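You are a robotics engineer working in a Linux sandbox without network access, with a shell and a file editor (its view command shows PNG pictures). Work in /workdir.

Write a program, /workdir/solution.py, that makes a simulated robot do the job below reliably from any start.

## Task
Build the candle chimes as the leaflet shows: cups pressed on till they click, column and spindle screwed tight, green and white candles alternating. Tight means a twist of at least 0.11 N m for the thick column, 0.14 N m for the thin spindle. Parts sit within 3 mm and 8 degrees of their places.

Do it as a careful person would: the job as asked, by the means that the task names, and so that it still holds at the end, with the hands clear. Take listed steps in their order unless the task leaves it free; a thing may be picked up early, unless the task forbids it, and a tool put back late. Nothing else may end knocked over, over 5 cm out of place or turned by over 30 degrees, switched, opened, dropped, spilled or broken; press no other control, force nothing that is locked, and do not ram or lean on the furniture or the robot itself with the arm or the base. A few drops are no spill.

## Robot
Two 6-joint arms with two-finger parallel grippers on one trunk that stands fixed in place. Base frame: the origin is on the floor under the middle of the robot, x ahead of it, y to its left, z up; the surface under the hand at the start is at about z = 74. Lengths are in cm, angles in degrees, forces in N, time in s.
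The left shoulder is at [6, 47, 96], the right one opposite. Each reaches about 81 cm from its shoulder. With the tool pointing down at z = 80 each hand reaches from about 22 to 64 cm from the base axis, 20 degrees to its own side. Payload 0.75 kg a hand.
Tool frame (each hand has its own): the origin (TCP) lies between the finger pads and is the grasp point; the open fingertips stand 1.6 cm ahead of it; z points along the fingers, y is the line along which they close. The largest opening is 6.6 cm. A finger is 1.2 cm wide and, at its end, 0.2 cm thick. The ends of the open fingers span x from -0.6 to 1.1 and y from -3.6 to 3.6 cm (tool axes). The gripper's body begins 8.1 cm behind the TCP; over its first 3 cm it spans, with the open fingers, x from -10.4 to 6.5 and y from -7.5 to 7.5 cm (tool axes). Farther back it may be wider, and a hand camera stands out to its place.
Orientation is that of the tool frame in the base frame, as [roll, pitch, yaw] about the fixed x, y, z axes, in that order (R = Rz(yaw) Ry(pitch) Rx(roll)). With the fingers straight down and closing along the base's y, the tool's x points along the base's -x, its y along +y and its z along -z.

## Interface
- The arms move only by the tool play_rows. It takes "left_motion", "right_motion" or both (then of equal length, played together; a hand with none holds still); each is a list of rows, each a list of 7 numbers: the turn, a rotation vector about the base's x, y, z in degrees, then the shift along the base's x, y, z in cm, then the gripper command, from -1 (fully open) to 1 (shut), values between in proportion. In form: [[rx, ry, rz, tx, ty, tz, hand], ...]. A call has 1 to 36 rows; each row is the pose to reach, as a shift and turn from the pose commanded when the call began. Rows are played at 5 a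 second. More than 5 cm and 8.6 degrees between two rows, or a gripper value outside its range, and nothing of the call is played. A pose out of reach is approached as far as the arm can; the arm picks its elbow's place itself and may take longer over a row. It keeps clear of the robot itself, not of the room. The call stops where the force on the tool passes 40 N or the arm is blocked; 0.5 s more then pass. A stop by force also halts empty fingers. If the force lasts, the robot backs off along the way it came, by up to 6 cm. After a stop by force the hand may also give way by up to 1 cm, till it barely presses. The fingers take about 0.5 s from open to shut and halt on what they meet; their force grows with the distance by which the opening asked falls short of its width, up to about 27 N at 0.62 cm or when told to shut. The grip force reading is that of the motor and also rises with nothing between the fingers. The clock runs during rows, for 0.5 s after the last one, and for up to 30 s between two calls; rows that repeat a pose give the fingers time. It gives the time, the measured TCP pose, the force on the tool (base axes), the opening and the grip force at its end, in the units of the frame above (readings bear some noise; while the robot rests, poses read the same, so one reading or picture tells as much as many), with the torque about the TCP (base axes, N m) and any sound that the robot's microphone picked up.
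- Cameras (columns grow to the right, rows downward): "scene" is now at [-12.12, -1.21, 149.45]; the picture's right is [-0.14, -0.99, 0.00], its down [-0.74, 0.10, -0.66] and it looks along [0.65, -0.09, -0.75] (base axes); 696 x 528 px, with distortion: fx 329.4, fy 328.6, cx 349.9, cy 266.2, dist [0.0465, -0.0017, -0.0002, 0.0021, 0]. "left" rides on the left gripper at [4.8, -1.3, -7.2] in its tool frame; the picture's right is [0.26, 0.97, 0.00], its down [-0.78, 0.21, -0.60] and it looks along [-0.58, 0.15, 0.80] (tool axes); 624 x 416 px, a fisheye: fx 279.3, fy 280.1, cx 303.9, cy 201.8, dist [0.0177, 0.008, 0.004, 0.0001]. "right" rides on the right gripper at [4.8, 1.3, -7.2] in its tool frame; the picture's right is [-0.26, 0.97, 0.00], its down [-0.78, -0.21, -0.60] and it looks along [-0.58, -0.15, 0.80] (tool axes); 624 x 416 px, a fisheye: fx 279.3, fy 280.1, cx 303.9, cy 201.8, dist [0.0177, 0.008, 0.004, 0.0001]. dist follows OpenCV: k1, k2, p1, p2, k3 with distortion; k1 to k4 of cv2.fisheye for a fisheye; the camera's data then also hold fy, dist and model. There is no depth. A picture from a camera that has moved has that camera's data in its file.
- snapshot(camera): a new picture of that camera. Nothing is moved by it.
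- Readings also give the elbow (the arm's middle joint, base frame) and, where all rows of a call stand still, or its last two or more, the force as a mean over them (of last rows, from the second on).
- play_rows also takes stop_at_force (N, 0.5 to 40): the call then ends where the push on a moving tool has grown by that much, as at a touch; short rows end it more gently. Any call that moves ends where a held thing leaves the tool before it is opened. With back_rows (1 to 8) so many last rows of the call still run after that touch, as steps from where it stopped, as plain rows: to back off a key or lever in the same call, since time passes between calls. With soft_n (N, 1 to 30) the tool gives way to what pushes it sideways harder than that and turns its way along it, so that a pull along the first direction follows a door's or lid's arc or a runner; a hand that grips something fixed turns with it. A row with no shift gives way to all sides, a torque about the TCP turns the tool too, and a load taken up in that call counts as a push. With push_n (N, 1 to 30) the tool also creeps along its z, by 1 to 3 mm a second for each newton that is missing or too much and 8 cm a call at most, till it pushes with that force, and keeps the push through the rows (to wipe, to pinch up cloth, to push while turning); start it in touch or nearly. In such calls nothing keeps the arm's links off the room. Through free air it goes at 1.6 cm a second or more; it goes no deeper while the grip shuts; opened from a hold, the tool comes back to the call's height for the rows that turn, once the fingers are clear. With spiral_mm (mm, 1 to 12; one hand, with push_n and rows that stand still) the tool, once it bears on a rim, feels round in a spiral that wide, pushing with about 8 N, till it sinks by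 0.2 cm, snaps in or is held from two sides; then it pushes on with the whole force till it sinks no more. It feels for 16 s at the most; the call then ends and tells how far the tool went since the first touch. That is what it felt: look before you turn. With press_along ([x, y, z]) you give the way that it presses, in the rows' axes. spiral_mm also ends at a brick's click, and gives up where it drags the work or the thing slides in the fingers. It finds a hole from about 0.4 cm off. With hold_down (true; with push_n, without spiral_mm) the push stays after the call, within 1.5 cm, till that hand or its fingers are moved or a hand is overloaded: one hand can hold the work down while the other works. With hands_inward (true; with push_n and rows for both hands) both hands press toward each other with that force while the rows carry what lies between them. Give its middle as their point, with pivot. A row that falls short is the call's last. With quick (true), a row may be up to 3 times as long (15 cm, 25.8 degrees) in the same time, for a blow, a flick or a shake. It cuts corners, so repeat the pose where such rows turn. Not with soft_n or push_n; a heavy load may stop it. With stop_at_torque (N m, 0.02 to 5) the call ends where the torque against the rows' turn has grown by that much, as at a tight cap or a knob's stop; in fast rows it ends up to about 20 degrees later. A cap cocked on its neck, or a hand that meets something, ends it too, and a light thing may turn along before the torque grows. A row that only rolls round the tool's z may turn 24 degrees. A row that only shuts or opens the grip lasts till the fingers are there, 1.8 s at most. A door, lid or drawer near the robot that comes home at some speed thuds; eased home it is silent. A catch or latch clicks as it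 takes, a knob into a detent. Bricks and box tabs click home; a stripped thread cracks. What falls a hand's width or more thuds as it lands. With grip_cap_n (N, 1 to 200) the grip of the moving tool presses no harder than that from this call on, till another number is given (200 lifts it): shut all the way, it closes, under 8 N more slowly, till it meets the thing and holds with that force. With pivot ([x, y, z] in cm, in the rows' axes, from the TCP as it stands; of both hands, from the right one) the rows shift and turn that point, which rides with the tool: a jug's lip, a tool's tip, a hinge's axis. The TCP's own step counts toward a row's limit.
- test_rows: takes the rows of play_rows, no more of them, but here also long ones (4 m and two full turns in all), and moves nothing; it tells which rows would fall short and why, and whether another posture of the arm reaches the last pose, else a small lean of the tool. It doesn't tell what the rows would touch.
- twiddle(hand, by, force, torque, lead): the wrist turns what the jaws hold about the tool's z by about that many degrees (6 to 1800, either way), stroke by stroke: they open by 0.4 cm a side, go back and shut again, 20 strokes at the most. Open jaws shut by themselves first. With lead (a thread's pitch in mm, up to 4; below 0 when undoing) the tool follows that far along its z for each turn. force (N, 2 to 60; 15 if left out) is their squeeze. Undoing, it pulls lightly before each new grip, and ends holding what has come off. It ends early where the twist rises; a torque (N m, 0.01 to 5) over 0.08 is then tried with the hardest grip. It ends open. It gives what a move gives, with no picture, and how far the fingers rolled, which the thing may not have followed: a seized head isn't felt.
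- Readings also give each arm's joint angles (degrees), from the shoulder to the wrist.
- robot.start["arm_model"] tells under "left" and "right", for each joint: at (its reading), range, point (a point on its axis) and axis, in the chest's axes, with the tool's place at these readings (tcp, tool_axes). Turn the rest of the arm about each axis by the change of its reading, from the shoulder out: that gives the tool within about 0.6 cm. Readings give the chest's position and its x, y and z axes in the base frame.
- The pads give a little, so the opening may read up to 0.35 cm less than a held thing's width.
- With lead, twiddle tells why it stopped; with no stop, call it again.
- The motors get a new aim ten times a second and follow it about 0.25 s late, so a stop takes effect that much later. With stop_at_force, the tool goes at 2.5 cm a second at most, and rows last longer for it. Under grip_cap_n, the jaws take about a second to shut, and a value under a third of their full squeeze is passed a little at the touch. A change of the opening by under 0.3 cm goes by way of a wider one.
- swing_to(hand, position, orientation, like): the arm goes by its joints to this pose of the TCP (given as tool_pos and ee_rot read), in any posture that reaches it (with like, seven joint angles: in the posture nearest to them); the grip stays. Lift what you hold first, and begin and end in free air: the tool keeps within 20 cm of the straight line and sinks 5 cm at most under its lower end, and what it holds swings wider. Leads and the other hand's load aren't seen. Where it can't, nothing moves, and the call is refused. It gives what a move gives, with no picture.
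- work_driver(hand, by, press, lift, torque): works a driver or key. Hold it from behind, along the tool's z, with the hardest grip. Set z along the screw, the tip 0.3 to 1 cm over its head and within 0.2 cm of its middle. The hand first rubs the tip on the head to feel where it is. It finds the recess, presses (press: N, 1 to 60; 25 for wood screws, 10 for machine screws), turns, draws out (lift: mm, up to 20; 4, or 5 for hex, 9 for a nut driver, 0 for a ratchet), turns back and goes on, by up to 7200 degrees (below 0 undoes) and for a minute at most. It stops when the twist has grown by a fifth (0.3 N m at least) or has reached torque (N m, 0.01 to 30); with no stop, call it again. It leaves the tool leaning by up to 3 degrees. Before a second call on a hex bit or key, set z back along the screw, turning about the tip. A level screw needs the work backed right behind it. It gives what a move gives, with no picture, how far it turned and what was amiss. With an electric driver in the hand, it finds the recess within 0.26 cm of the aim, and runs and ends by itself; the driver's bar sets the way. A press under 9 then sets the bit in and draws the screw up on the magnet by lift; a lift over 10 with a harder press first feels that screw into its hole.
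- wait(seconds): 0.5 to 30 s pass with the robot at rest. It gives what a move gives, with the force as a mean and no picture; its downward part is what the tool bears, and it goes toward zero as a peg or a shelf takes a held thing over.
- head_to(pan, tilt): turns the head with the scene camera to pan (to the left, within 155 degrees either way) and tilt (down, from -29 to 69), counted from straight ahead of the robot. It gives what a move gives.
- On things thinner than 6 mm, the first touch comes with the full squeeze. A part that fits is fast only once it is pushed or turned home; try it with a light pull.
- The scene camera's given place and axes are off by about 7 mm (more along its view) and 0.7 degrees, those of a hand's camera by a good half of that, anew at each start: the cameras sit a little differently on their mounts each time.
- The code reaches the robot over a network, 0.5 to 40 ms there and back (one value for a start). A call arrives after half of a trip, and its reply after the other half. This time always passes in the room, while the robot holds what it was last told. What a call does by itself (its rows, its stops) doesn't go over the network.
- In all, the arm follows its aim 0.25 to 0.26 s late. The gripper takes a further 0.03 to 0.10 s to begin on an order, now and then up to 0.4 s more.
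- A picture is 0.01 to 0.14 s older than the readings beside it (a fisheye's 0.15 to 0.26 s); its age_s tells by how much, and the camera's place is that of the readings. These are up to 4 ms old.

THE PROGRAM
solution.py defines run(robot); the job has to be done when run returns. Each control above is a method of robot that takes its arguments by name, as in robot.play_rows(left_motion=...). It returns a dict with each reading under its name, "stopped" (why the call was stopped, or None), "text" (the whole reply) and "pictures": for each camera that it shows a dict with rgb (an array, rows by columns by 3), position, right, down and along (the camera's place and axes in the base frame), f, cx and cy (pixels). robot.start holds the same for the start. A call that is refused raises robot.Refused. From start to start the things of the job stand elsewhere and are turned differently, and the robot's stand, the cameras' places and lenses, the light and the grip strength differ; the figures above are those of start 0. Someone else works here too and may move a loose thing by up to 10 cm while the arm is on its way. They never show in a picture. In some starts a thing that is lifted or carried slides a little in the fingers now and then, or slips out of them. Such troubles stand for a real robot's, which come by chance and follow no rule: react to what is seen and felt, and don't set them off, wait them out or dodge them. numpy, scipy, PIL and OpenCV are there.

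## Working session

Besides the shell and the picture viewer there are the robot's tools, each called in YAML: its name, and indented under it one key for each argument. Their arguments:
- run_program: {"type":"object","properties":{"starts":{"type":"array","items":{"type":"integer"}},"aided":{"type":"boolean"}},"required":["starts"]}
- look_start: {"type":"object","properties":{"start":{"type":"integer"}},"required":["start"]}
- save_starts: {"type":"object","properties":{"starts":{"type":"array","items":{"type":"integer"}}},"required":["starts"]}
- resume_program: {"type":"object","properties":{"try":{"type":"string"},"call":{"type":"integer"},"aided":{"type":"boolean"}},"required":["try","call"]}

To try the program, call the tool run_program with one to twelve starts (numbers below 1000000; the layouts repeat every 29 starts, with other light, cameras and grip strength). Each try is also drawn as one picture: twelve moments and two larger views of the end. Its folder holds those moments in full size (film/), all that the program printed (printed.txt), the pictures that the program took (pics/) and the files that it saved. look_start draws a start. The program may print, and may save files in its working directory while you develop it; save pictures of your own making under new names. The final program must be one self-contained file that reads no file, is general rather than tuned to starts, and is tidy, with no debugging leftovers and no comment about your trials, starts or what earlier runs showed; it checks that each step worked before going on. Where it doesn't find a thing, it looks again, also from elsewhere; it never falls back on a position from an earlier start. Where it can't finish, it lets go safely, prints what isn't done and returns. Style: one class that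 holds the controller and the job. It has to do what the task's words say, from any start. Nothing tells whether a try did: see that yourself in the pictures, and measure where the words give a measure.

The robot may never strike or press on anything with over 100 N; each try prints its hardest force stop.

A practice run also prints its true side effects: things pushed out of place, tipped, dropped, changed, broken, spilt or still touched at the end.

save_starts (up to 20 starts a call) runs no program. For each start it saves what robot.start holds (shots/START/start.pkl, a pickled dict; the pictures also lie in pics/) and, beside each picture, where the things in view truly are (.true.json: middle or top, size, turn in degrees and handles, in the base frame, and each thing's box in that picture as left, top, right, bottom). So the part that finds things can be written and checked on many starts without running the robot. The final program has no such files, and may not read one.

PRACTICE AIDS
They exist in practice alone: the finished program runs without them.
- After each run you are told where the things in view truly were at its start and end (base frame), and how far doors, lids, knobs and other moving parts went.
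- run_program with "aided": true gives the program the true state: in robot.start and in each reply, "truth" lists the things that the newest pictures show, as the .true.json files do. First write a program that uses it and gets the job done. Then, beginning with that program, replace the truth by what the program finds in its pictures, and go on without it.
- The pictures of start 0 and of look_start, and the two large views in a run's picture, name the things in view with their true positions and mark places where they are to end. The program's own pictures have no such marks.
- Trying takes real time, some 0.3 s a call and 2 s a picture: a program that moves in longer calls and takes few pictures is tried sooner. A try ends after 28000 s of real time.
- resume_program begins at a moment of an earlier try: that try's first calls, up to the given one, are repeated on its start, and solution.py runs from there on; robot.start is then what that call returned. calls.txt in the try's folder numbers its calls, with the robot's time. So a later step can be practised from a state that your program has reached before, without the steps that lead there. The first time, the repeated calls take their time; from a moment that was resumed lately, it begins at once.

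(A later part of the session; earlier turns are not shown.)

```bash
cd /workdir; cat src/f_job.py
```

```text
    # ---- Handling parts ----

    @staticmethod
    def new_seat(kind, parent, shift, turns=None, material=None):
        """A place for a part on another or on the table, with a penalty for each turn about it."""
        seat = SimpleNamespace(kind=kind, parent=parent, local=pose(shift), material=material,
                               turns=turns or dict.fromkeys(ALL_ROUND, 0), entry=0, tilt=55)
        if parent:
            seat.entry, seat.tilt = PARTS[kind].entry, PARTS[kind].tilt
        seat.threaded = bool(parent and PARTS[kind].torque)
        return seat

    def occupant(self, seat):
        return next((thing for thing in self.kit if thing.seat is seat), None)

    def offset(self, thing, seat):
        """A thing's pose in the axes of a seat."""
        return inverse(self.where(seat)) @ self.where(thing)

    def headroom(self, thing, tool):
        """How far a tool has to rise for its fingertips to be above a thing."""
        return self.cloud(thing)[:, 2].max() + 0.2 - fingertips(tool, 3)[:, 2].min()

    @staticmethod
    def is_fast(thing):
        return bool(thing.seat) and thing.kind in ("cup", "column", "bar", "spindle")

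    def unsettle(self, thing, amount):
        """A thing may have moved by about so many cm, in the ways that are open to it."""
        yaw = 10 * (thing.period > 0)
        if thing.parent in self.arms:
            ways = [10, 20, yaw, 0.8, 0.5, 0.8]
        elif self.is_fast(thing):
            ways = [0, 0, yaw, 0, 0, 0]
        elif thing.seat:
            ways = [5, 5, 3 * yaw, 0.2, 0.2, 0.3]
        elif lean(self.where(thing)) > 4 or thing.parent:
            ways = [6, 6, 10, 1, 1, 0.3]
        else:
            ways = [0, 0, yaw, 1, 1, 0]
        self.loosen(thing, np.multiply(ways, amount))

    def jolt(self, amount):
        """The foot may have slid by about so many cm, and what can turn on it may have turned."""
        self.loosen(self.foot, [0, 0, 18 * amount, amount, amount, 0])
        for thing in self.kit:
            if thing.seat and thing.period and not (thing.kind == "bar" and self.riders(thing)):
                self.loosen(thing, [0.5, 0.5, 4, 0, 0, 0])
                thing.turned = True

    def confirm(self, arm, *things):
        """Looks, and makes sure that these things are where they should be, or close by."""
        view = self.observe(arm)
        for thing in things:
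            for item in reversed(list(self.lineage(thing))):
                if thing in view.seen or item in view.seen:
                    continue
                self.unsettle(item, 0.7)
                if item.parent is arm or item.period:
                    self.examine(view, item)
                fit = self.track(view, item)
                hinted = item.parent is arm or item.seat
                item.sure = (not fit or fit.good or fit.edges.share < 0.25 or self.is_fast(item)
                             or bool(hinted) and fit.score > 0.27)
                if not item.sure:
                    if not hinted:
                        self.lose(item)
                    raise RuntimeError(f"{item.name} is not where it was")

    def take(self, arm, thing, grasp):
        """Shuts the fingers on a thing."""
        def goal(lift):
            return raised(self.where(thing) @ grasp.pose, lift)

        planned = goal(0)
        headroom = self.headroom(thing, planned)
        arm.opening = grasp.width + 1.6
        self.travel(arm, goal(headroom + 2.5))
        self.unsettle(thing, 0.15)
        self.confirm(arm, thing)
        if np.linalg.norm(twist_between(planned, goal(0)) / [8, 8, 8, 1, 1, 1]) > 1.2:
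            raise RuntimeError(f"{thing.name} has shifted")
        if np.linalg.norm(twist_between(self.where(arm), goal(0))[3:5]) > 0.3:
            self.settle(arm, goal(headroom + 1), 0.3)
        self.line(arm, goal(0.8), 1.5, rest=1)
        self.unsettle(thing, 0.03)
        self.confirm(arm, thing)
        self.settle(arm, goal(0), 0.1 if thing.torque else 0.13, pace=0.4)
        self.shut(arm, thing, grasp)
        self.attach(thing, arm, self.where(thing), np.zeros(6))
        self.unsettle(thing, 0.15)

    def shut(self, arm, thing, grasp):
        if abs(self.grip(arm, 0) - grasp.width) > min(0.5, 0.6 * grasp.width):
            self.grip(arm, grasp.width + 1.6)
            self.unsettle(thing, 0.7)
            thing.sure = False
            raise RuntimeError(f"the fingers have missed {thing.name}")

    def pick(self, arm, thing, grasp):
        """Takes a thing, draws it out of its holder and measures how it sits in the fingers."""
        depth = thing.parent.shape.bounds[1, 2] if thing.parent else max(1, thing.entry - 0.7)
        self.take(arm, thing, grasp)
        self.rise(arm, depth + 1.5, 0.8)
        self.confirm(arm, thing)

    def let_go(self, arm, thing, parent, place):
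        """Takes most of the push off a thing and opens the fingers as far as there is room."""
        width, tool = self.opening(arm), self.where(arm)
        points = off_axis(place, self.obstacles(thing))
        points = points[points[:, 2] > fingertips(tool, width)[:, 2].min() + 0.1]
        self.attach(thing, parent, place, np.zeros(6))
        if thing.tight:
            # The grip is eased first, so that the wrist cannot undo the thread as it unwinds.
            arm.opening = width + 0.45
            self.play(arm, [arm.aim])
        self.play(arm, [0.4 * arm.aim + 0.6 * self.holding_aim(arm)])
        self.grip(arm, width + (1.6 if self.clearance(arm, tool, width + 1.6, points) > 0.6 else 0.9))

    def misfit(self, arm, thing, seat, amount):
        """Looks how far a held thing is beside and above a seat; both may have moved a little."""
        self.unsettle(thing, amount)
        for item in self.lineage(seat.parent):
            self.unsettle(item, amount / 3)
        self.confirm(arm, thing, seat.parent)
        x, y, z = self.offset(thing, seat)[:3, 3]
        return np.hypot(x, y), z

    def lower(self, arm, thing, seat):
        """Brings a held thing down onto a seat; False if this grip does not allow that."""
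        def goal(lift):
            return self.where(seat) @ pose(trial + EZ * lift, EZ * turn) @ inverse(thing.local)

        grasp = SimpleNamespace(pose=inverse(thing.local), width=self.opening(arm))
        effort, turn = self.best_turn(arm, grasp, seat, self.obstacles(thing), {})
        if effort == np.inf or lean(thing.local) < 175 - seat.tilt or seat.threaded and grasp.width < 1.5:
            return False
        # After two misses it is tried a little beside the seat's middle, each time on another side.
        trial = spin(EZ, 137 * thing.misses)[:3, 0] * 0.14 * (thing.misses > 1)
        if seat.threaded:
            turn += arm.side * self.joints_for(arm, goal(0))[5] + 155
        self.travel(arm, goal(seat.entry + 2))
        self.misfit(arm, thing, seat, 0.15)
        if np.linalg.norm(turn_of(thing.local @ grasp.pose)) > 7:
            raise RuntimeError(f"{thing.name} has turned in the fingers")
        if seat.parent is None:
            self.line(arm, goal(-0.15), 0.4, free=False)
            return True
        self.settle(arm, goal(seat.entry + 0.7), 0.2, 3)
        self.misfit(arm, thing, seat, 0.03)
        self.settle(arm, goal(seat.entry + 0.5), 0.1, 4)
        if self.press(arm, thing, seat, goal):
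            return True
        thing.misses += 1
        self.rise(arm, seat.entry + 1 - self.offset(thing, seat)[2, 3], 0.6)
        self.jolt(0.1)
        self.misfit(arm, thing, seat, 0.15)
        raise RuntimeError(f"{thing.name} has not gone onto its seat")

    def press(self, arm, thing, seat, goal):
        """Pushes a held thing home in stages, each only if it has entered; tells if it got there."""
        clicks = self.clicks
        stages = [seat.entry - depth for depth in (0.9, 1.8) if seat.entry > 1.3 * depth]
        stages += [-thing.push - more for more in (0, 0.5, 0.9)]
        for count, stage in enumerate(stages):
            self.line(arm, goal(stage), 0.5 if seat.entry - stage > 4 else 0.3, free=False)
            if thing.kind == "cup" and self.clicks > clicks:
                return True
            aside, above = self.misfit(arm, thing, seat, 0.08)
            if seat.threaded:
                return aside < 0.17 and above < seat.entry + 0.1
            # The wheel gives way under a striker that stands on its rim.
            entered = 0.3 if thing.kind != "striker" else 1.1 if count else 0.4
            if aside > 0.4 or above > seat.entry - entered or lean(self.offset(thing, seat)) > 8:
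                return False
            if thing.kind != "cup" and above < (0.45 if stage == stages[-1] else 0.25) and stage <= 0:
                return True
        return False

    def screw(self, arm, thing, seat):
        """Runs a part down its thread, stroke by stroke, and then twists it tight."""
        grasp, snug = next(self.grasps(thing, (0,))), False
        height = self.offset(thing, seat)[2, 3]
        for _ in range(16):
            self.attach(thing, seat.parent, raised(self.where(seat), height), np.zeros(6))
            thing.seat = seat
            if snug:
                twist = self.tighten(arm)
                thing.tight, snug = twist > thing.torque, twist > 0.05
                if thing.tight:
                    return
            else:
                snug = not all(self.roll(arm, angle, stop_at_torque=0.09) and self.twist(arm) < 0.08
                               for angle in (0, 163) if angle > arm.side * arm.aim[5])
            self.let_go(arm, thing, seat.parent, raised(self.where(thing), -min(0.09, height)))
            arm.opening = 4.6
            self.roll(arm, -163)
            self.loosen(thing, [0.5, 0.5, 0, 0.02, 0.02, 0.06])
            self.jolt(0.3)
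            self.confirm(arm, self.foot, thing)
            height, yaw = self.offset(thing, seat)[2, 3], heading(-self.where(arm)[:2, 0])
            point = self.where(thing)[:3, 3] + EZ * grasp.pose[2, 3]
            self.settle(arm, downward(point, yaw) @ pose(-EX * (0.27 if snug else 0.13)), 0.1, 4)
            self.shut(arm, thing, grasp)
        raise LookupError(f"{thing.name} does not come tight")

    def twist(self, arm):
        """The clockwise torque that the hand puts on a thing, with the wrist's friction taken off."""
        return -self.read_pose(arm)[:3, 2] @ self.reading[arm.name + "_ft_torque"] - WRIST_FRICTION

    def tighten(self, arm):
        """Twists on in small steps and gives the greatest twist felt.

        A stop on torque would not do here: the wrist springs back from it and undoes the thread.
        """
        greatest = 0
        for _ in range(12):
            self.roll(arm, arm.side * arm.aim[5] + 7)
            greatest = max(greatest, self.twist(arm))
            if greatest > TIGHT or self.opening(arm) < 1.85:
                break
        return greatest

    def leave(self, arm, thing, seat):
        """Lets go of a thing on its seat, draws back and looks at it."""
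        local, clicks = self.offset(thing, seat), self.clicks
        shift = local[:3, 3] * (0 if seat.parent else [1, 1, 0])
        place = self.where(seat) @ pose(shift, EZ * heading(local[:2, 0]) * (thing.period > 0))
        self.let_go(arm, thing, seat.parent, place)
        if seat.parent:
            thing.seat = seat
            self.loosen(thing, np.multiply([1.5, 1.5, 0, 0.06, 0.06, 0.15], 1 - 0.6 * self.is_fast(thing)))
            self.jolt(0.25 if thing.torque else 0.05)
        else:
            self.tie(thing, self.dependence(arm, place[:3, 3]) * np.c_[[0, 0, thing.period > 0, 1, 1, 0]])
            self.unsettle(thing, 0.2)
        self.rise(arm, self.headroom(thing, self.where(arm)) + 1.5, 1.2)
        if thing.kind == "cup" and self.clicks < clicks:
            self.unseat(thing)
        self.confirm(arm, thing)

    def unseat(self, thing):
        self.attach(thing, None, self.where(thing), [2, 2, 2, 0.1, 0.1, 0.1])
        thing.seat = None

    def sits_well(self, thing):
        local, middle = self.offset(thing, thing.seat), EZ * thing.shape.middle[2]
        return np.linalg.norm(carry(local, middle) - middle) < 0.3 and lean(local) < 8

    def put_down(self, arm, *seats):
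        """Leaves what a hand holds on a free part of the table, standing if that can be done."""
        thing = self.load(arm)
        seats = [*seats, *(seat for _, seat in self.table_seats(thing, [arm], arm))]
        for seat in seats:
            if thing.sure and thing.kind != "striker" and self.lower(arm, thing, seat):
                self.leave(arm, thing, seat)
                return
        tool = self.laying_pose(arm, thing, seats)
        self.travel(arm, raised(tool, 4))
        self.line(arm, tool, 0.5, free=False)
        self.let_go(arm, thing, None, self.where(thing))
        self.lose(thing)
        self.rise(arm, thing.shape.radius + 4)

    def shift(self, thing, picks, next_arm):
        """Moves a thing to a free part of the table, upright if it can; tells if there was a way."""
        arms = [arm for arm in self.arms if any(way[1] is arm and way[0] < picks[0][0] + 1 for way in picks)]
        ways = [(*self.best_way(thing, picks, seat), penalty, [seat])
                for penalty, seat in self.table_seats(thing, arms, next_arm) if thing.kind != "striker"]
        if self.is_lying(thing):
            ways.append((*picks[0], 12, []))
        effort, arm, grasp, _, seats = min(ways, key=lambda way: way[0] + way[3], default=[np.inf] * 5)
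        if effort == np.inf:
            return next_arm is not picks[0][1] and self.shift(thing, picks, picks[0][1])
        self.pick(arm, thing, grasp)
        self.put_down(arm, *seats)
        return True

    # ---- The steps of the leaflet ----

    def take_stock(self, seat=None):
        """Frees the hands of all but a part for this seat, and makes sure of everything in doubt."""
        for arm in self.arms:
            thing = self.load(arm)
            if thing and not (thing.sure and seat and self.suits(thing, seat)):
                self.put_down(arm)
        self.find_all()

    @staticmethod
    def suits(thing, seat):
        return thing.kind == seat.kind and seat.material in (None, thing.material) and not thing.seat

    def place_foot(self):
        """One move toward having the foot where both arms can work on it; True once it is there."""
        foot = self.foot
        self.take_stock()
        self.work_place = self.choose_work_place()
        way = self.work_place - self.where(foot)[:3, 3]
        if np.linalg.norm(way) > 1.5 and foot.relays < 3:
            screwing = min(self.arms, key=lambda arm: self.span(arm, self.work_place))
            for thing in self.in_the_way(self.work_place):
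                picks = self.picks(thing)
                if picks and self.shift(thing, picks, screwing if thing.torque else picks[0][1]):
                    return False
            points = self.obstacles(foot, *self.riders(foot))
            places = [pose(way * share) @ self.where(foot) for share in np.linspace(0.2, 1, 5)]
            options = [(effort + sum(self.effort(arm, place @ grasp.pose, 2, 3, points) for place in places) / 3,
                        arm, grasp) for effort, arm, grasp in self.picks(foot)]
            effort, arm, grasp = min(options, key=lambda option: option[0], default=[np.inf] * 3)
            if effort < np.inf:
                self.slide(arm, grasp, way)
                return False
        self.work_place = None
        return True

    def slide(self, arm, grasp, way):
        """Draws the foot over the table by its stud."""
        foot = self.foot
        self.take(arm, foot, grasp)
        self.line(arm, pose(way + 0.8 * unit(way) - 0.2 * EZ) @ self.where(arm), 0.8, free=False)
        foot.relays += 1
        self.let_go(arm, foot, None, resting(foot.shape, self.middle(foot), heading(self.where(foot)[:2, 0])))
        self.unsettle(foot, 0.5)
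        foot.sure = False
        self.rise(arm, 7)
        self.observe(arm)

    def prepare(self, seat):
        """Chooses a part, arm and grasp for a seat; None if it first had to move something."""
        self.take_stock()
        spot = self.where(seat)[:3, 3]
        things = sorted((thing for thing in self.things if self.suits(thing, seat)),
                        key=lambda thing: (-thing.relays, np.linalg.norm(self.middle(thing) - spot)))
        for thing in things:
            picks = self.picks(thing)
            effort, arm, grasp = self.best_way(thing, picks, seat)
            if picks and effort > picks[0][0] + 3 and thing.relays < 7 and self.relay(thing, picks, seat, effort):
                thing.relays += 1
                return None
            if effort < np.inf:
                return arm, thing, grasp
        self.make_room(things)
        return None

    def relay(self, thing, picks, seat, effort):
        """Moves a part to where it can be gripped better, if that beats the direct way's effort."""
        if thing.kind == "striker":
            return effort == np.inf and self.is_lying(thing) and self.shift(thing, picks, picks[0][1])
        any_pick = [(grasp.penalty, arm, grasp) for grasp in self.grasps(thing) for arm in self.arms]
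        least, next_arm, _ = self.best_way(thing, any_pick, seat)
        detour = 3 + 5 * thing.relays + 4 * (thing.kind == "candle")
        worth_it = self.is_lying(thing) or effort > picks[0][0] + least + detour
        return worth_it and self.shift(thing, picks, next_arm)

    def make_room(self, things):
        """No hand can bring one of these parts: looks at them anew, or moves a neighbour away."""
        things[0].misses += 1
        if things[0].misses % 3 == 1:
            self.lose(things[0])
            return
        neighbours = [(np.linalg.norm(self.middle(item) - self.middle(thing)), item) for thing in things
                      for item in self.things if item.entry and not item.parent and item not in things]
        for distance, item in sorted(neighbours, key=lambda pair: pair[0]):
            if distance < 14 and item.relays < 2 and (picks := self.picks(item)):
                item.relays += 1
                if self.shift(item, picks, picks[0][1]):
                    return
        raise LookupError(f"no hand can bring {things[0].name} to its seat")

    def fill(self, seat):
        """One move toward having a part on a seat."""
        self.take_stock(seat)
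        arm = next((arm for arm in self.arms if self.load(arm)), None)
        thing = self.occupant(seat)
        if thing:
            effort, arm, grasp = self.best_way(thing, self.picks(thing), seat)
            if effort == np.inf:
                raise LookupError(f"no hand can get at {thing.name}")
            self.take(arm, thing, grasp)
        else:
            if not arm:
                if not (plan := self.prepare(seat)):
                    return
                self.pick(*plan)
                arm = plan[0]
            thing = self.load(arm)
            if not self.lower(arm, thing, seat):
                self.put_down(arm)
                return
        if seat.threaded:
            self.screw(arm, thing, seat)
        self.leave(arm, thing, seat)

    def is_done(self, seat):
        thing = self.occupant(seat)
        return thing and (thing.tight or not seat.threaded)

    def fill_seats(self):
        """One move toward having a part on each seat so far; True once they all sit well."""
        for seat in self.seats:
            thing = self.occupant(seat)
            if thing and thing.sure and not (self.is_fast(thing) or self.riders(thing) or self.sits_well(thing)):
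                self.unseat(thing)
            if not self.is_done(seat):
                self.fill(seat)
                return False
        certain = all(self.occupant(seat).sure for seat in self.seats)
        self.take_stock()
        return certain

    def square_bar(self, bar, spindle):
        """Pushes the clamped bar round with two open fingers till it lies between the cups.

        It is only ever pushed clockwise, which cannot undo a thread.
        """
        def surplus():
            return (heading(self.offset(bar, bar.seat)[:2, 0]) + 7) % 90 - 7

        self.take_stock()
        if surplus() < 6 or bar.relays > 5:
            return True
        bar.relays += 1
        arm = min(self.arms, key=lambda arm: self.span(arm, self.middle(bar)) + 2 * (arm.parked > 0))
        tool = min((downward(self.where(bar)[:3, 3], heading(self.where(bar)[:2, 0]) + turn)
                    @ pose((-0.3, 0, -1.6)) for turn in (-30, 150)),
                   key=lambda tool: abs(arm.side * self.joints_for(arm, tool)[5] + 65))
        arm.opening = 5.4
        self.travel(arm, raised(tool, 11))
        self.settle(arm, raised(tool, 2), 0.25, pace=1.5)
        self.settle(arm, tool, 0.1, pace=0.5)
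        self.grip(arm, arm.opening)
        slack = 24
        for _ in range(4):
            self.roll(arm, arm.side * arm.aim[5] + surplus() + slack, stop_at_torque=0.45)
            self.jolt(0.2)
            self.foot.turned = True
            self.confirm(arm, self.foot, bar)
            slack = 0
            if surplus() < 3.5:
                break
        self.roll(arm, arm.side * arm.aim[5] - 20)
        self.rise(arm, self.headroom(spindle, self.where(arm)) + 1.5)
        self.jolt(0.05)
        self.confirm(arm, self.foot, bar)
        return False

    def persist(self, step, *arguments):
        """Repeats a step until it is done, drawing back after each mishap."""
        for _ in range(16):
            try:
                if step(*arguments):
                    return
            except (RuntimeError, self.robot.Refused) as mishap:
                print(f"Trying again: {mishap}.")
                self.draw_back()
        raise LookupError("too many mishaps")

    def draw_back(self):
        """Opens and raises a hand that is at work and carries nothing."""
        for arm in self.arms:
            if not arm.parked and not self.load(arm):
                self.grip(arm, arm.opening or self.opening(arm) + 1.6)
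                self.rise(arm, 3)

    def mount(self, kind, parent, shift, turns=None, material=None):
        seat = self.new_seat(kind, parent, shift, turns, material)
        self.seats.append(seat)
        self.persist(self.fill_seats)
        return self.occupant(seat)

    def build(self):
        foot = self.foot
        crosswise = {turn: 1.5 * abs(np.cos(np.radians(turn))) ** 0.3 for turn in ALL_ROUND}
        self.persist(self.survey)
        self.persist(self.place_foot)
        pegs = [carry(spin(EZ, angle), [PEG_RADIUS, 0, 0.8]) for angle in range(45, 360, 90)]
        side = min(self.arms, key=lambda arm: arm.parked).side
        cups = [self.mount("cup", foot, peg)
                for peg in sorted(pegs, key=lambda peg: side * carry(self.where(foot), peg)[1])]
        # Once the column stands, the foot cannot be drawn by its stud, nor can a hand reach across it.
        self.persist(self.place_foot)
        self.persist(self.prepare, self.new_seat("spindle", foot, EZ * 8.2))
        column = self.mount("column", foot, EZ * 1.4)
        # The bar is to lie between the cups, in the direction that leaves most room for the candles.
        # It is laid on a little short of that, since the spindle draws it along as it comes tight.
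        toward = heading(carry(inverse(self.where(column)), self.arms[0].shoulder[:3, 3]))
        bar = self.mount("bar", column, EZ * 6.2, {
            turn + BAR_LEAD: 3 * np.sin(np.radians(turn - toward)) ** 2 for turn in range(0, 360, 90)})
        spindle = self.mount("spindle", column, EZ * 6.8)
        self.persist(self.square_bar, bar, spindle)
        for x in (-PIN_RADIUS, PIN_RADIUS):
            self.mount("bell", bar, (x, 0, 0.6))
        for cup in cups:
            angle = heading(carry(inverse(self.where(bar)), self.middle(cup)))
            self.mount("candle", cup, EZ * 1.3, material="green" if angle % 180 < 90 else "white")
        wheel = self.mount("wheel", spindle, EZ * 6.4, {
            turn + heading(bar.local[:2, 0]): penalty for turn, penalty in crosswise.items()})
        for x in (-EYELET_RADIUS, EYELET_RADIUS):
            self.mount("striker", wheel, (x, 0, -5.3), crosswise)
        for thing in self.kit:
            thing.sure = thing.sure and (not thing.seat or self.is_fast(thing))
        self.persist(self.fill_seats)

    def clear_hands(self):
        self.draw_back()
        for arm in sorted(self.arms, key=lambda arm: arm.parked):
            if self.load(arm):
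                self.put_down(arm)
            self.park(arm)
        return True

    def work(self):
        """Does the whole job; where it cannot, it leaves things safe and says what is missing."""
        for phase in (self.build, lambda: self.persist(self.clear_hands)):
            try:
                phase()
            except (LookupError, self.robot.Refused) as trouble:
                print(f"Cannot go on: {trouble}.")
        undone = [thing.name for thing in self.kit
                  if thing.entry and not (thing.seat and self.is_done(thing.seat))]
        print(f"Not done: {', '.join(undone)}." if undone else "The chimes are built.")


def run(robot):
    ChimesBuilder(robot).work()
```

```bash
cd /workdir; cat src/c_motion.py src/d_plan.py
```

```text
    # ---- Moving the arms ----

    @staticmethod
    def trail(arm, joints, way):
        """How far weight and friction keep the joints from their aim; way is -1, 0 or 1 for each."""
        load = weight_torques(joints)
        sag = np.array([0, 0.13, 0, 0, 0.03, 0]) + np.array([0, 0.167, 0.09, 0, 0.3, 0]) * load
        drag = np.array([0.16, 0.51, 0.15, 0.2, 0.22, 0.16]) + np.array([0, 0.083, 0.09, 0, 0, 0]) * abs(load)
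        share = (np.asarray(way) + 1) / 2
        return sag - drag * way + arm.trail[0] * (1 - share) + arm.trail[1] * share

    def holding_aim(self, arm):
        """The aim that keeps an arm where it is without pushing."""
        joints = self.read_joints(arm)
        return joints - self.trail(arm, joints, 0)

    def fade(self, arm, before):
        """What was learnt about the tool's error at one posture counts for less at another."""
        keep = np.exp(-np.abs(self.read_joints(arm) - before).sum() / 60)
        slots = arm.slots[-6:]
        self.errors[slots] *= keep
        self.covariance[slots, :] *= keep
        self.covariance[:, slots] *= keep
        self.covariance[slots, slots] += (1.1 - keep ** 2) * arm.deviations[-6:] ** 2

    def load(self, arm):
        return next(iter(self.riders(arm)), None)

    def play(self, arm, aims, **options):
        """Sends joint aims as rows; tells whether they were all played."""
        aims, load = list(aims), self.load(arm)
        arm.parked = 0
        while aims:
            before, origin = self.read_joints(arm), link_poses(arm.side, arm.aim)[-1]
            count = 1
            while count < min(36, len(aims)) and np.abs(aims[count] - arm.aim)[[0, 3, 5]].sum() < 170:
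                count += 1
            rows = [[*twist_between(origin, link_poses(arm.side, aim)[-1]).tolist(),
                     1 - 2 * arm.opening / FULL_OPENING] for aim in aims[:count]]
            self.reading = self.robot.play_rows(**{arm.name + "_motion": rows}, **options)
            arm.aim, aims = aims[count - 1], aims[count:]
            self.fade(arm, before)
            heard = str(self.reading.get("heard"))
            self.clicks += heard.count("snap") - heard.count("pop")
            cut_short = self.reading["stopped"] or "out of reach" in self.reading["text"]
            if cut_short:
                arm.aim, arm.in_step = self.holding_aim(arm), False
            if load and not arm.opening and self.opening(arm) < 0.15:
                self.lose(load)
                raise RuntimeError(f"{load.name} has left the fingers")
            if cut_short:
                return False
        return True

    def swing(self, arm, joints):
        """Goes to an aim given outright, so that later rows count from a known pose."""
        aim = joints - self.trail(arm, joints, 0)
        tool = arm.shoulder @ link_poses(arm.side, aim)[-1]
        angles = [heading(tool[2, :0:-1][1:]), -np.degrees(np.arcsin(tool[2, 0])), heading(tool[:2, 0])]
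        self.reading = self.robot.swing_to(hand=arm.name, position=tool[:3, 3].tolist(),
                                           orientation=[float(a) for a in angles],
                                           like=np.insert(aim, 2, 0).tolist())
        arm.aim, arm.in_step = aim, True

    def follow(self, arm, path, free=True, rest=2, **options):
        """Leads the joints along a path with their friction made up for, then lets them rest."""
        path = np.array([self.read_joints(arm), *path])
        steps = np.diff(path, axis=0)
        ways = np.clip(steps * len(steps) / 0.08, -1, 1)
        aims = [joints - self.trail(arm, joints, way) for joints, way in zip(path, [ways[0], *ways])]
        if np.abs(steps[0]).max() > 3:
            del aims[0]
        done = self.play(arm, self.in_rows(arm, aims + aims[-1:] * rest), **options)
        if done and free and rest:
            miss = np.clip(self.read_joints(arm) - path[-1], -0.5, 0.5)
            for row, way in enumerate((-1, 1)):
                arm.trail[row] += 0.25 * miss * (way * steps[-3:].sum(0) > 0.6) * (ways[-1] == way)
        return done

    @staticmethod
    def in_rows(arm, aims):
        """Puts more aims between those that are too far apart for one row."""
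        result = [arm.aim]
        for aim in aims:
            last = result[-1]
            step = twist_between(link_poses(arm.side, last)[-1], link_poses(arm.side, aim)[-1])
            limit = 8.3 if np.abs(aim - last)[:5].max() > 1e-6 else 23.5
            turn = max(np.linalg.norm(step[:3]), *abs(aim - last))
            count = int(max(turn / limit, np.linalg.norm(step[3:]) / 4.8)) + 1
            result += [last + (aim - last) * (k + 1) / count for k in range(count)]
        return result[1:]

    def line(self, arm, goal, pace=1.0, **options):
        """Moves the tool straight to a true pose, by pace cm a row."""
        start = self.where(arm)
        twist = twist_between(start, goal)
        count = int(max(np.linalg.norm(twist[3:]) / pace, np.linalg.norm(twist[:3]) / 5)) + 1
        return self.follow(arm, [self.joints_for(arm, nudged(start, twist * (k + 1) / count))
                                 for k in range(count)], **options)

    def settle(self, arm, goal, within=0.06, tries=5, pace=1.0):
        """Repeats a move until the tool has come to rest close to the goal."""
        for _ in range(tries):
            miss = twist_between(self.where(arm), goal)
            if np.linalg.norm(miss * [0.05, 0.05, 0.05, 1, 1, 0.5]) < within:
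                break
            self.line(arm, goal, pace, rest=1)

    def travel(self, arm, goal):
        """Goes to a pose in free air by the lowest clear way, with the other arm out of the way."""
        self.park(self.arms[arm.side < 0])
        self.cross(arm, goal)

    def park(self, arm, aside=39):
        """Draws an arm back until its hand is at least so far to its own side."""
        if arm.parked < aside:
            tool = downward((26, -aside * arm.side, 104), 0)
            wrist = np.clip(self.read_joints(arm)[5], -100, 100) - self.joints_for(arm, tool)[5]
            self.cross(arm, tool @ spin(EZ, wrist * arm.side))
            arm.parked = aside

    def cross(self, arm, goal):
        """Up, across and down; what turn of the wrist does not fit into that is made on the way."""
        def joints_at(tool, height):
            joints = self.joints_for(arm, raised(tool, height - tool[2, 3]))
            return np.clip(joints, JOINT_LOW - 3, JOINT_HIGH + 3)

        def is_clear(tool):
            if load and (box_distance(load.shape.bounds[None], tool @ load.local, points) < 2.2
                         or lowest_point(load.shape, tool @ load.local) < TABLE + 0.9):
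                return False
            return (self.clearance(arm, tool, opening, points) > 2.2
                    and carry(tool, BODY_CORNERS)[:, 2].min() > TABLE + 1.8)

        if not arm.in_step:
            self.swing(arm, self.read_joints(arm))
        start, load = self.where(arm), self.load(arm)
        points, opening = self.obstacles(load), max(arm.opening, self.opening(arm))
        lowest = min(start[2, 3], goal[2, 3])
        for level in np.arange(lowest, 112, 1.5):
            heights = np.maximum(level, [start[2, 3], goal[2, 3]])
            first, last = joints_at(start, heights[0]), joints_at(goal, heights[1])
            rows = int(np.max(abs(last - first)[:5] / [2, 2.5, 4, 7, 7])) + 3
            extra = np.eye(6)[5] * (last - first - np.clip(last - first, -5 * rows, 5 * rows))
            shares = np.linspace(0, 1, rows)
            way = [first + share * extra for share in np.linspace(0, 1, int(abs(extra[5]) / 22 + 0.9), False)]
            way += [first + extra + (share - np.sin(2 * np.pi * share) / 12) * (last - first - extra)
                    for share in shares]
            tools = [self.tool_pose(arm, joints) for joints in way]
            dip = heights.min() - min(tool[2, 3] for tool in tools)
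            if dip < 0.5 * (1 + level - lowest) and all(map(is_clear, tools)):
                break
        up = [joints_at(start, z) for z in np.arange(heights[0], start[2, 3], -3)[::-1]]
        down = [joints_at(goal, z) for z in np.arange(goal[2, 3], heights[1], 2.5)[::-1]]
        if not self.follow(arm, up + way[1:] + down, rest=1):
            raise RuntimeError(f"the {arm.name} arm was stopped on its way")

    def rise(self, arm, height, pace=1.5):
        self.line(arm, raised(self.where(arm), height), pace, rest=1)

    def roll(self, arm, angle, **options):
        """Turns the last joint alone; a greater angle is clockwise from above."""
        if not arm.in_step and arm.opening:
            self.swing(arm, self.read_joints(arm))
        aim = np.r_[arm.aim[:5], angle * arm.side]
        return self.play(arm, self.in_rows(arm, [aim, aim] if arm.opening else [aim]), **options)

    def grip(self, arm, opening):
        arm.opening = opening
        self.play(arm, [self.holding_aim(arm)] * 2)
        return self.opening(arm)

    # ---- Choosing grasps and places ----

    def obstacles(self, *but):
        """Points on all that a hand has to keep clear of."""
        plate = [(PLATE_EDGE + 0.5 - x, y, PLATE_TOP + 0.3) for x in (0, 3, 6, 9) for y in range(-60, 61)]
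        bases = [carry(arm.shoulder @ spin(EZ, yaw), [6, 0, z]) for arm in self.arms
                 for yaw in range(-90, 91, 30) for z in range(-10, 7, 2)]
        things = [thing for thing in self.kit if (thing.found or self.riders(thing)) and thing not in but]
        return np.r_[plate, bases, self.cloud(*things)]

    def strain(self, arm, tool):
        """How awkward a pose is for the arm's joints; infinite if it is out of reach."""
        joints = self.joints_for(arm, tool)
        margins = np.minimum(joints - JOINT_LOW, JOINT_HIGH - joints)
        if margins.min() < 0 or np.linalg.norm((tool - arm.shoulder)[:2, 3]) < 15:
            return np.inf
        return (max(0, 66 - joints[2]) / 20) ** 2 + max(0, 1 - margins.min() / 8) + (joints[3] / 90) ** 2

    def clearance(self, arm, tool, opening, points):
        links = link_poses(arm.side, self.joints_for(arm, tool))
        elbow, wrist = (carry(arm.shoulder, links[k][:3, 3]) for k in (2, 4))
        return min(box_distance(hand_boxes(opening), tool, points), line_distance(elbow, wrist, points) - 5)

    def effort(self, arm, tool, opening, rise, points):
        """How hard it is to come down to a pose from rise cm above it; infinite if impossible."""
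        body, tips = carry(tool, BODY_CORNERS), fingertips(tool, opening)[:, 2].min()
        if (tips < TABLE - 0.2 or body[:, 2].min() < TABLE + 0.9
                or body[:, 0].max() > max(62, tool[0, 3] + 6) or body[:, 1].min() < min(-58, tool[1, 3] - 8)):
            return np.inf
        strain = max(self.strain(arm, tool), 0.5 * self.strain(arm, raised(tool, rise)))
        if strain == np.inf:
            return strain
        gap = min(self.clearance(arm, raised(tool, lift), opening, points[points[:, 2] > tips + 0.1])
                  for lift in (0, 2.5))
        return strain + (max(0, 1.4 - gap) / 0.6) ** 2 if gap > 0.15 else np.inf

    @staticmethod
    def grasps(thing, tilts=(-30, -15, 0, 10, 20, 30, 40, 47, 54), twists=(0,)):
        """All ways to hold a thing, with the tool's pose in the thing's axes."""
        # With the fingers tilted back, the camera sees a slender part end-on and cannot tell its lean.
        slender = thing.kind in ("candle", "striker")
        for grip in thing.handles:
            for yaw, twist, tilt in itertools.product(grip.yaws, twists, tilts):
                slant = np.radians(abs(tilt))
                rise = 0.4 * np.cos(slant) + 0.5 * np.sin(slant) + max(0, slant - 1.2)
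                point = (grip.offset, 0, grip.height + rise)
                pinch = PINCH - 0.17 * EX * (thing.torque > 0 and tilt == 0 and not grip.penalty)
                yield SimpleNamespace(
                    pose=downward(point, yaw + twist, tilt) @ inverse(pose(pinch)), tilt=tilt,
                    width=grip.width, penalty=grip.penalty + (tilt / 45) ** 2 + (0.3 + 2.5 * slender) * (tilt < 0))

    def detour(self, arm, tool):
        """A small cost for bringing an arm out and for turning its wrist to a pose."""
        return 0.3 * (arm.parked > 0) + abs(self.joints_for(arm, tool)[5] - arm.aim[5]) / 900

    def picks(self, thing):
        """The possible ways to take a thing from where it is, as (effort, arm, grasp)."""
        place, top = self.where(thing), self.cloud(thing)[:, 2].max()
        points, result = off_axis(place, self.obstacles(thing)), []
        tilts = range(-112, 113, 4) if self.is_lying(thing) else range(-41, 55, 6)
        for grasps in (self.grasps(thing), self.grasps(thing, tilts, (-5, 0, 5))):
            for grasp, arm in itertools.product(grasps, self.arms):
                tool = place @ grasp.pose
                if abs(tool[2, 1]) < 0.35 and tool[2, 2] < -0.5:
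                    effort = self.effort(arm, tool, grasp.width + 1.6, top + 4 - tool[2, 3], points)
                    effort += 2 * abs(tool[2, 1])
                    if effort < np.inf:
                        result.append((effort + grasp.penalty + self.detour(arm, tool), arm, grasp))
            result.sort(key=lambda way: way[0])
            if result and result[0][0] < 3:
                break
        return result

    def best_turn(self, arm, grasp, seat, points, memory):
        """The least effort of bringing a thing onto a seat, and the turn about the seat for it."""
        place, options = self.where(seat), []
        points = off_axis(place, points)
        for turn, penalty in seat.turns.items():
            tool = place @ spin(EZ, turn) @ grasp.pose
            key = (arm.side, grasp.width, *np.round(tool[:3].ravel(), 2))
            if key not in memory:
                memory[key] = self.effort(arm, tool, grasp.width + 0.9, seat.entry + 2, points)
                if memory[key] < np.inf:
                    memory[key] += self.detour(arm, tool)
            options.append((memory[key] + penalty, turn))
        return min(options)

    def best_way(self, thing, picks, seat):
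        """The best of these picks for bringing a thing onto a seat, as (effort, arm, grasp)."""
        points, memory, best = self.obstacles(thing), {}, (np.inf, None, None)
        for effort, arm, grasp in picks:
            effort += (grasp.tilt / 35) ** 2
            if abs(grasp.tilt) <= seat.tilt and effort < best[0] and not (seat.threaded and grasp.penalty):
                effort += 1.5 * self.best_turn(arm, grasp, seat, points, memory)[0]
                if effort < best[0]:
                    best = (effort, arm, grasp)
        return best

    def table_seats(self, thing, arms, next_arm):
        """Free places on the table, with penalties, where these arms may leave a thing for the next."""
        points = self.cloud(*[item for item in self.things if item is not thing])[:, :2]
        radius, foot, options = thing.shape.bounds[1, 0], self.where(self.foot)[:3, 3], []
        work_place = foot if self.work_place is None else self.work_place
        for x in np.arange(max(27, self.table[0, 0] + 2 + radius), 54, 2):
            for y in range(-44, 41, 2):
                spot = np.array([x, y, TABLE])
                gap = min(np.linalg.norm(points - spot[:2], axis=1).min(),
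                          line_distance(foot, work_place, spot[None]) - FOOT_RADIUS - 0.5) - radius
                if gap > 2:
                    first = min(self.span(arm, spot) for arm in arms)
                    options.append(((max(0, first - 56) / 7) ** 2 + (max(0, 6 - gap) / 3) ** 2
                                    + (max(0, self.span(next_arm, spot) - 48 - thing.tilt / 6) / 4) ** 2
                                    + np.linalg.norm(spot - self.middle(thing)) / 40, spot))
        chosen = []
        for penalty, spot in sorted(options, key=lambda option: option[0]):
            if len(chosen) < 6 and all(np.linalg.norm(spot - other) > 3.9 and penalty < least + 6
                                       for least, other in chosen):
                chosen.append((penalty, spot))
        return [(penalty, self.new_seat(thing.kind, None, spot)) for penalty, spot in chosen]

    def laying_pose(self, arm, thing, seats):
        """Where to let go of a thing so that it falls upright, or else lies where it can be set up.

        That is easiest with its top pointing 60 degrees past the arm, on either side.
        """
        points, rolls, options = self.obstacles(thing), stable_rolls(thing.shape), []
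        steady = 0.65 * heading((thing.shape.middle[2], thing.shape.bounds[1, 1])) * (thing.kind != "striker")
        turns = np.array([60, -120]) * (-1) ** thing.relays
        for (rank, seat), turn, tilt in itertools.product(enumerate(seats), turns, range(-56, 50, 4)):
            away = unit((seat.local - arm.shoulder)[:2, 3])
            tool = downward(np.zeros(3), heading(away) + turn, tilt)
            place = tool @ thing.local
            lowest = min(lowest_point(thing.shape, place), fingertips(tool, 3)[:, 2].min())
            tool = seat.local @ pose([*-carry(place, thing.shape.middle)[:2], 0.1 - lowest]) @ tool
            roll = min(rolls[int(lean(place) > steady):], key=lambda roll: abs(roll - lean(place)))
            cost = roll / 20 + abs(roll - lean(place)) / 5 + 3 * place[:2, 2] @ away + rank / 4
            options.append((cost + self.effort(arm, tool, self.opening(arm) + 1.6, 4, points), tool))
        cost, tool = min(options, key=lambda option: option[0], default=(np.inf, None))
        if cost == np.inf:
            raise LookupError(f"there is no place to put {thing.name} down")
        return tool

    @staticmethod
    def span(arm, point):
        return np.linalg.norm(point[:2] - arm.shoulder[:2, 3])

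    def in_the_way(self, spot):
        """The things that the foot would meet if it slid to a spot."""
        start = self.where(self.foot)[:2, 3]
        start = start + 2.5 * unit(spot[:2] - start)
        return [thing for thing in self.things if thing is not self.foot and thing.parent is None
                and line_distance(start, spot[:2], self.cloud(thing)[:, :2]) < FOOT_RADIUS + (1.5 if thing.entry else 0.7)]

    def choose_work_place(self):
        """Where both arms reach the foot best, without too much clearing of its way there."""
        def cost(spot, blocking):
            left, right = (self.span(arm, spot) for arm in self.arms)
            return ((max(0, min(left, right) - 52.5) / 1.6) ** 2 + (max(0, left - 52) / 3.5) ** 2
                    + (max(0, right - 54) / 4.5) ** 2 + sum(0.7 if thing.entry else np.inf for thing in blocking))

        here = self.where(self.foot)[:3, 3]
        nearest = max(30.5, self.table[0, 0] + FOOT_RADIUS - 0.5)
        spots = [np.array([x, y, TABLE]) for x in np.arange(nearest, 48, 1.5) for y in np.arange(-18, 19, 1.5)]
        options = [(cost(spot, self.in_the_way(spot)) + 0.8 + np.linalg.norm(spot - here) / 40, spot) for spot in spots]
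        return min([(cost(here, []) + max(0, 29 - here[0]), here)] + options, key=lambda option: option[0])[1]
```

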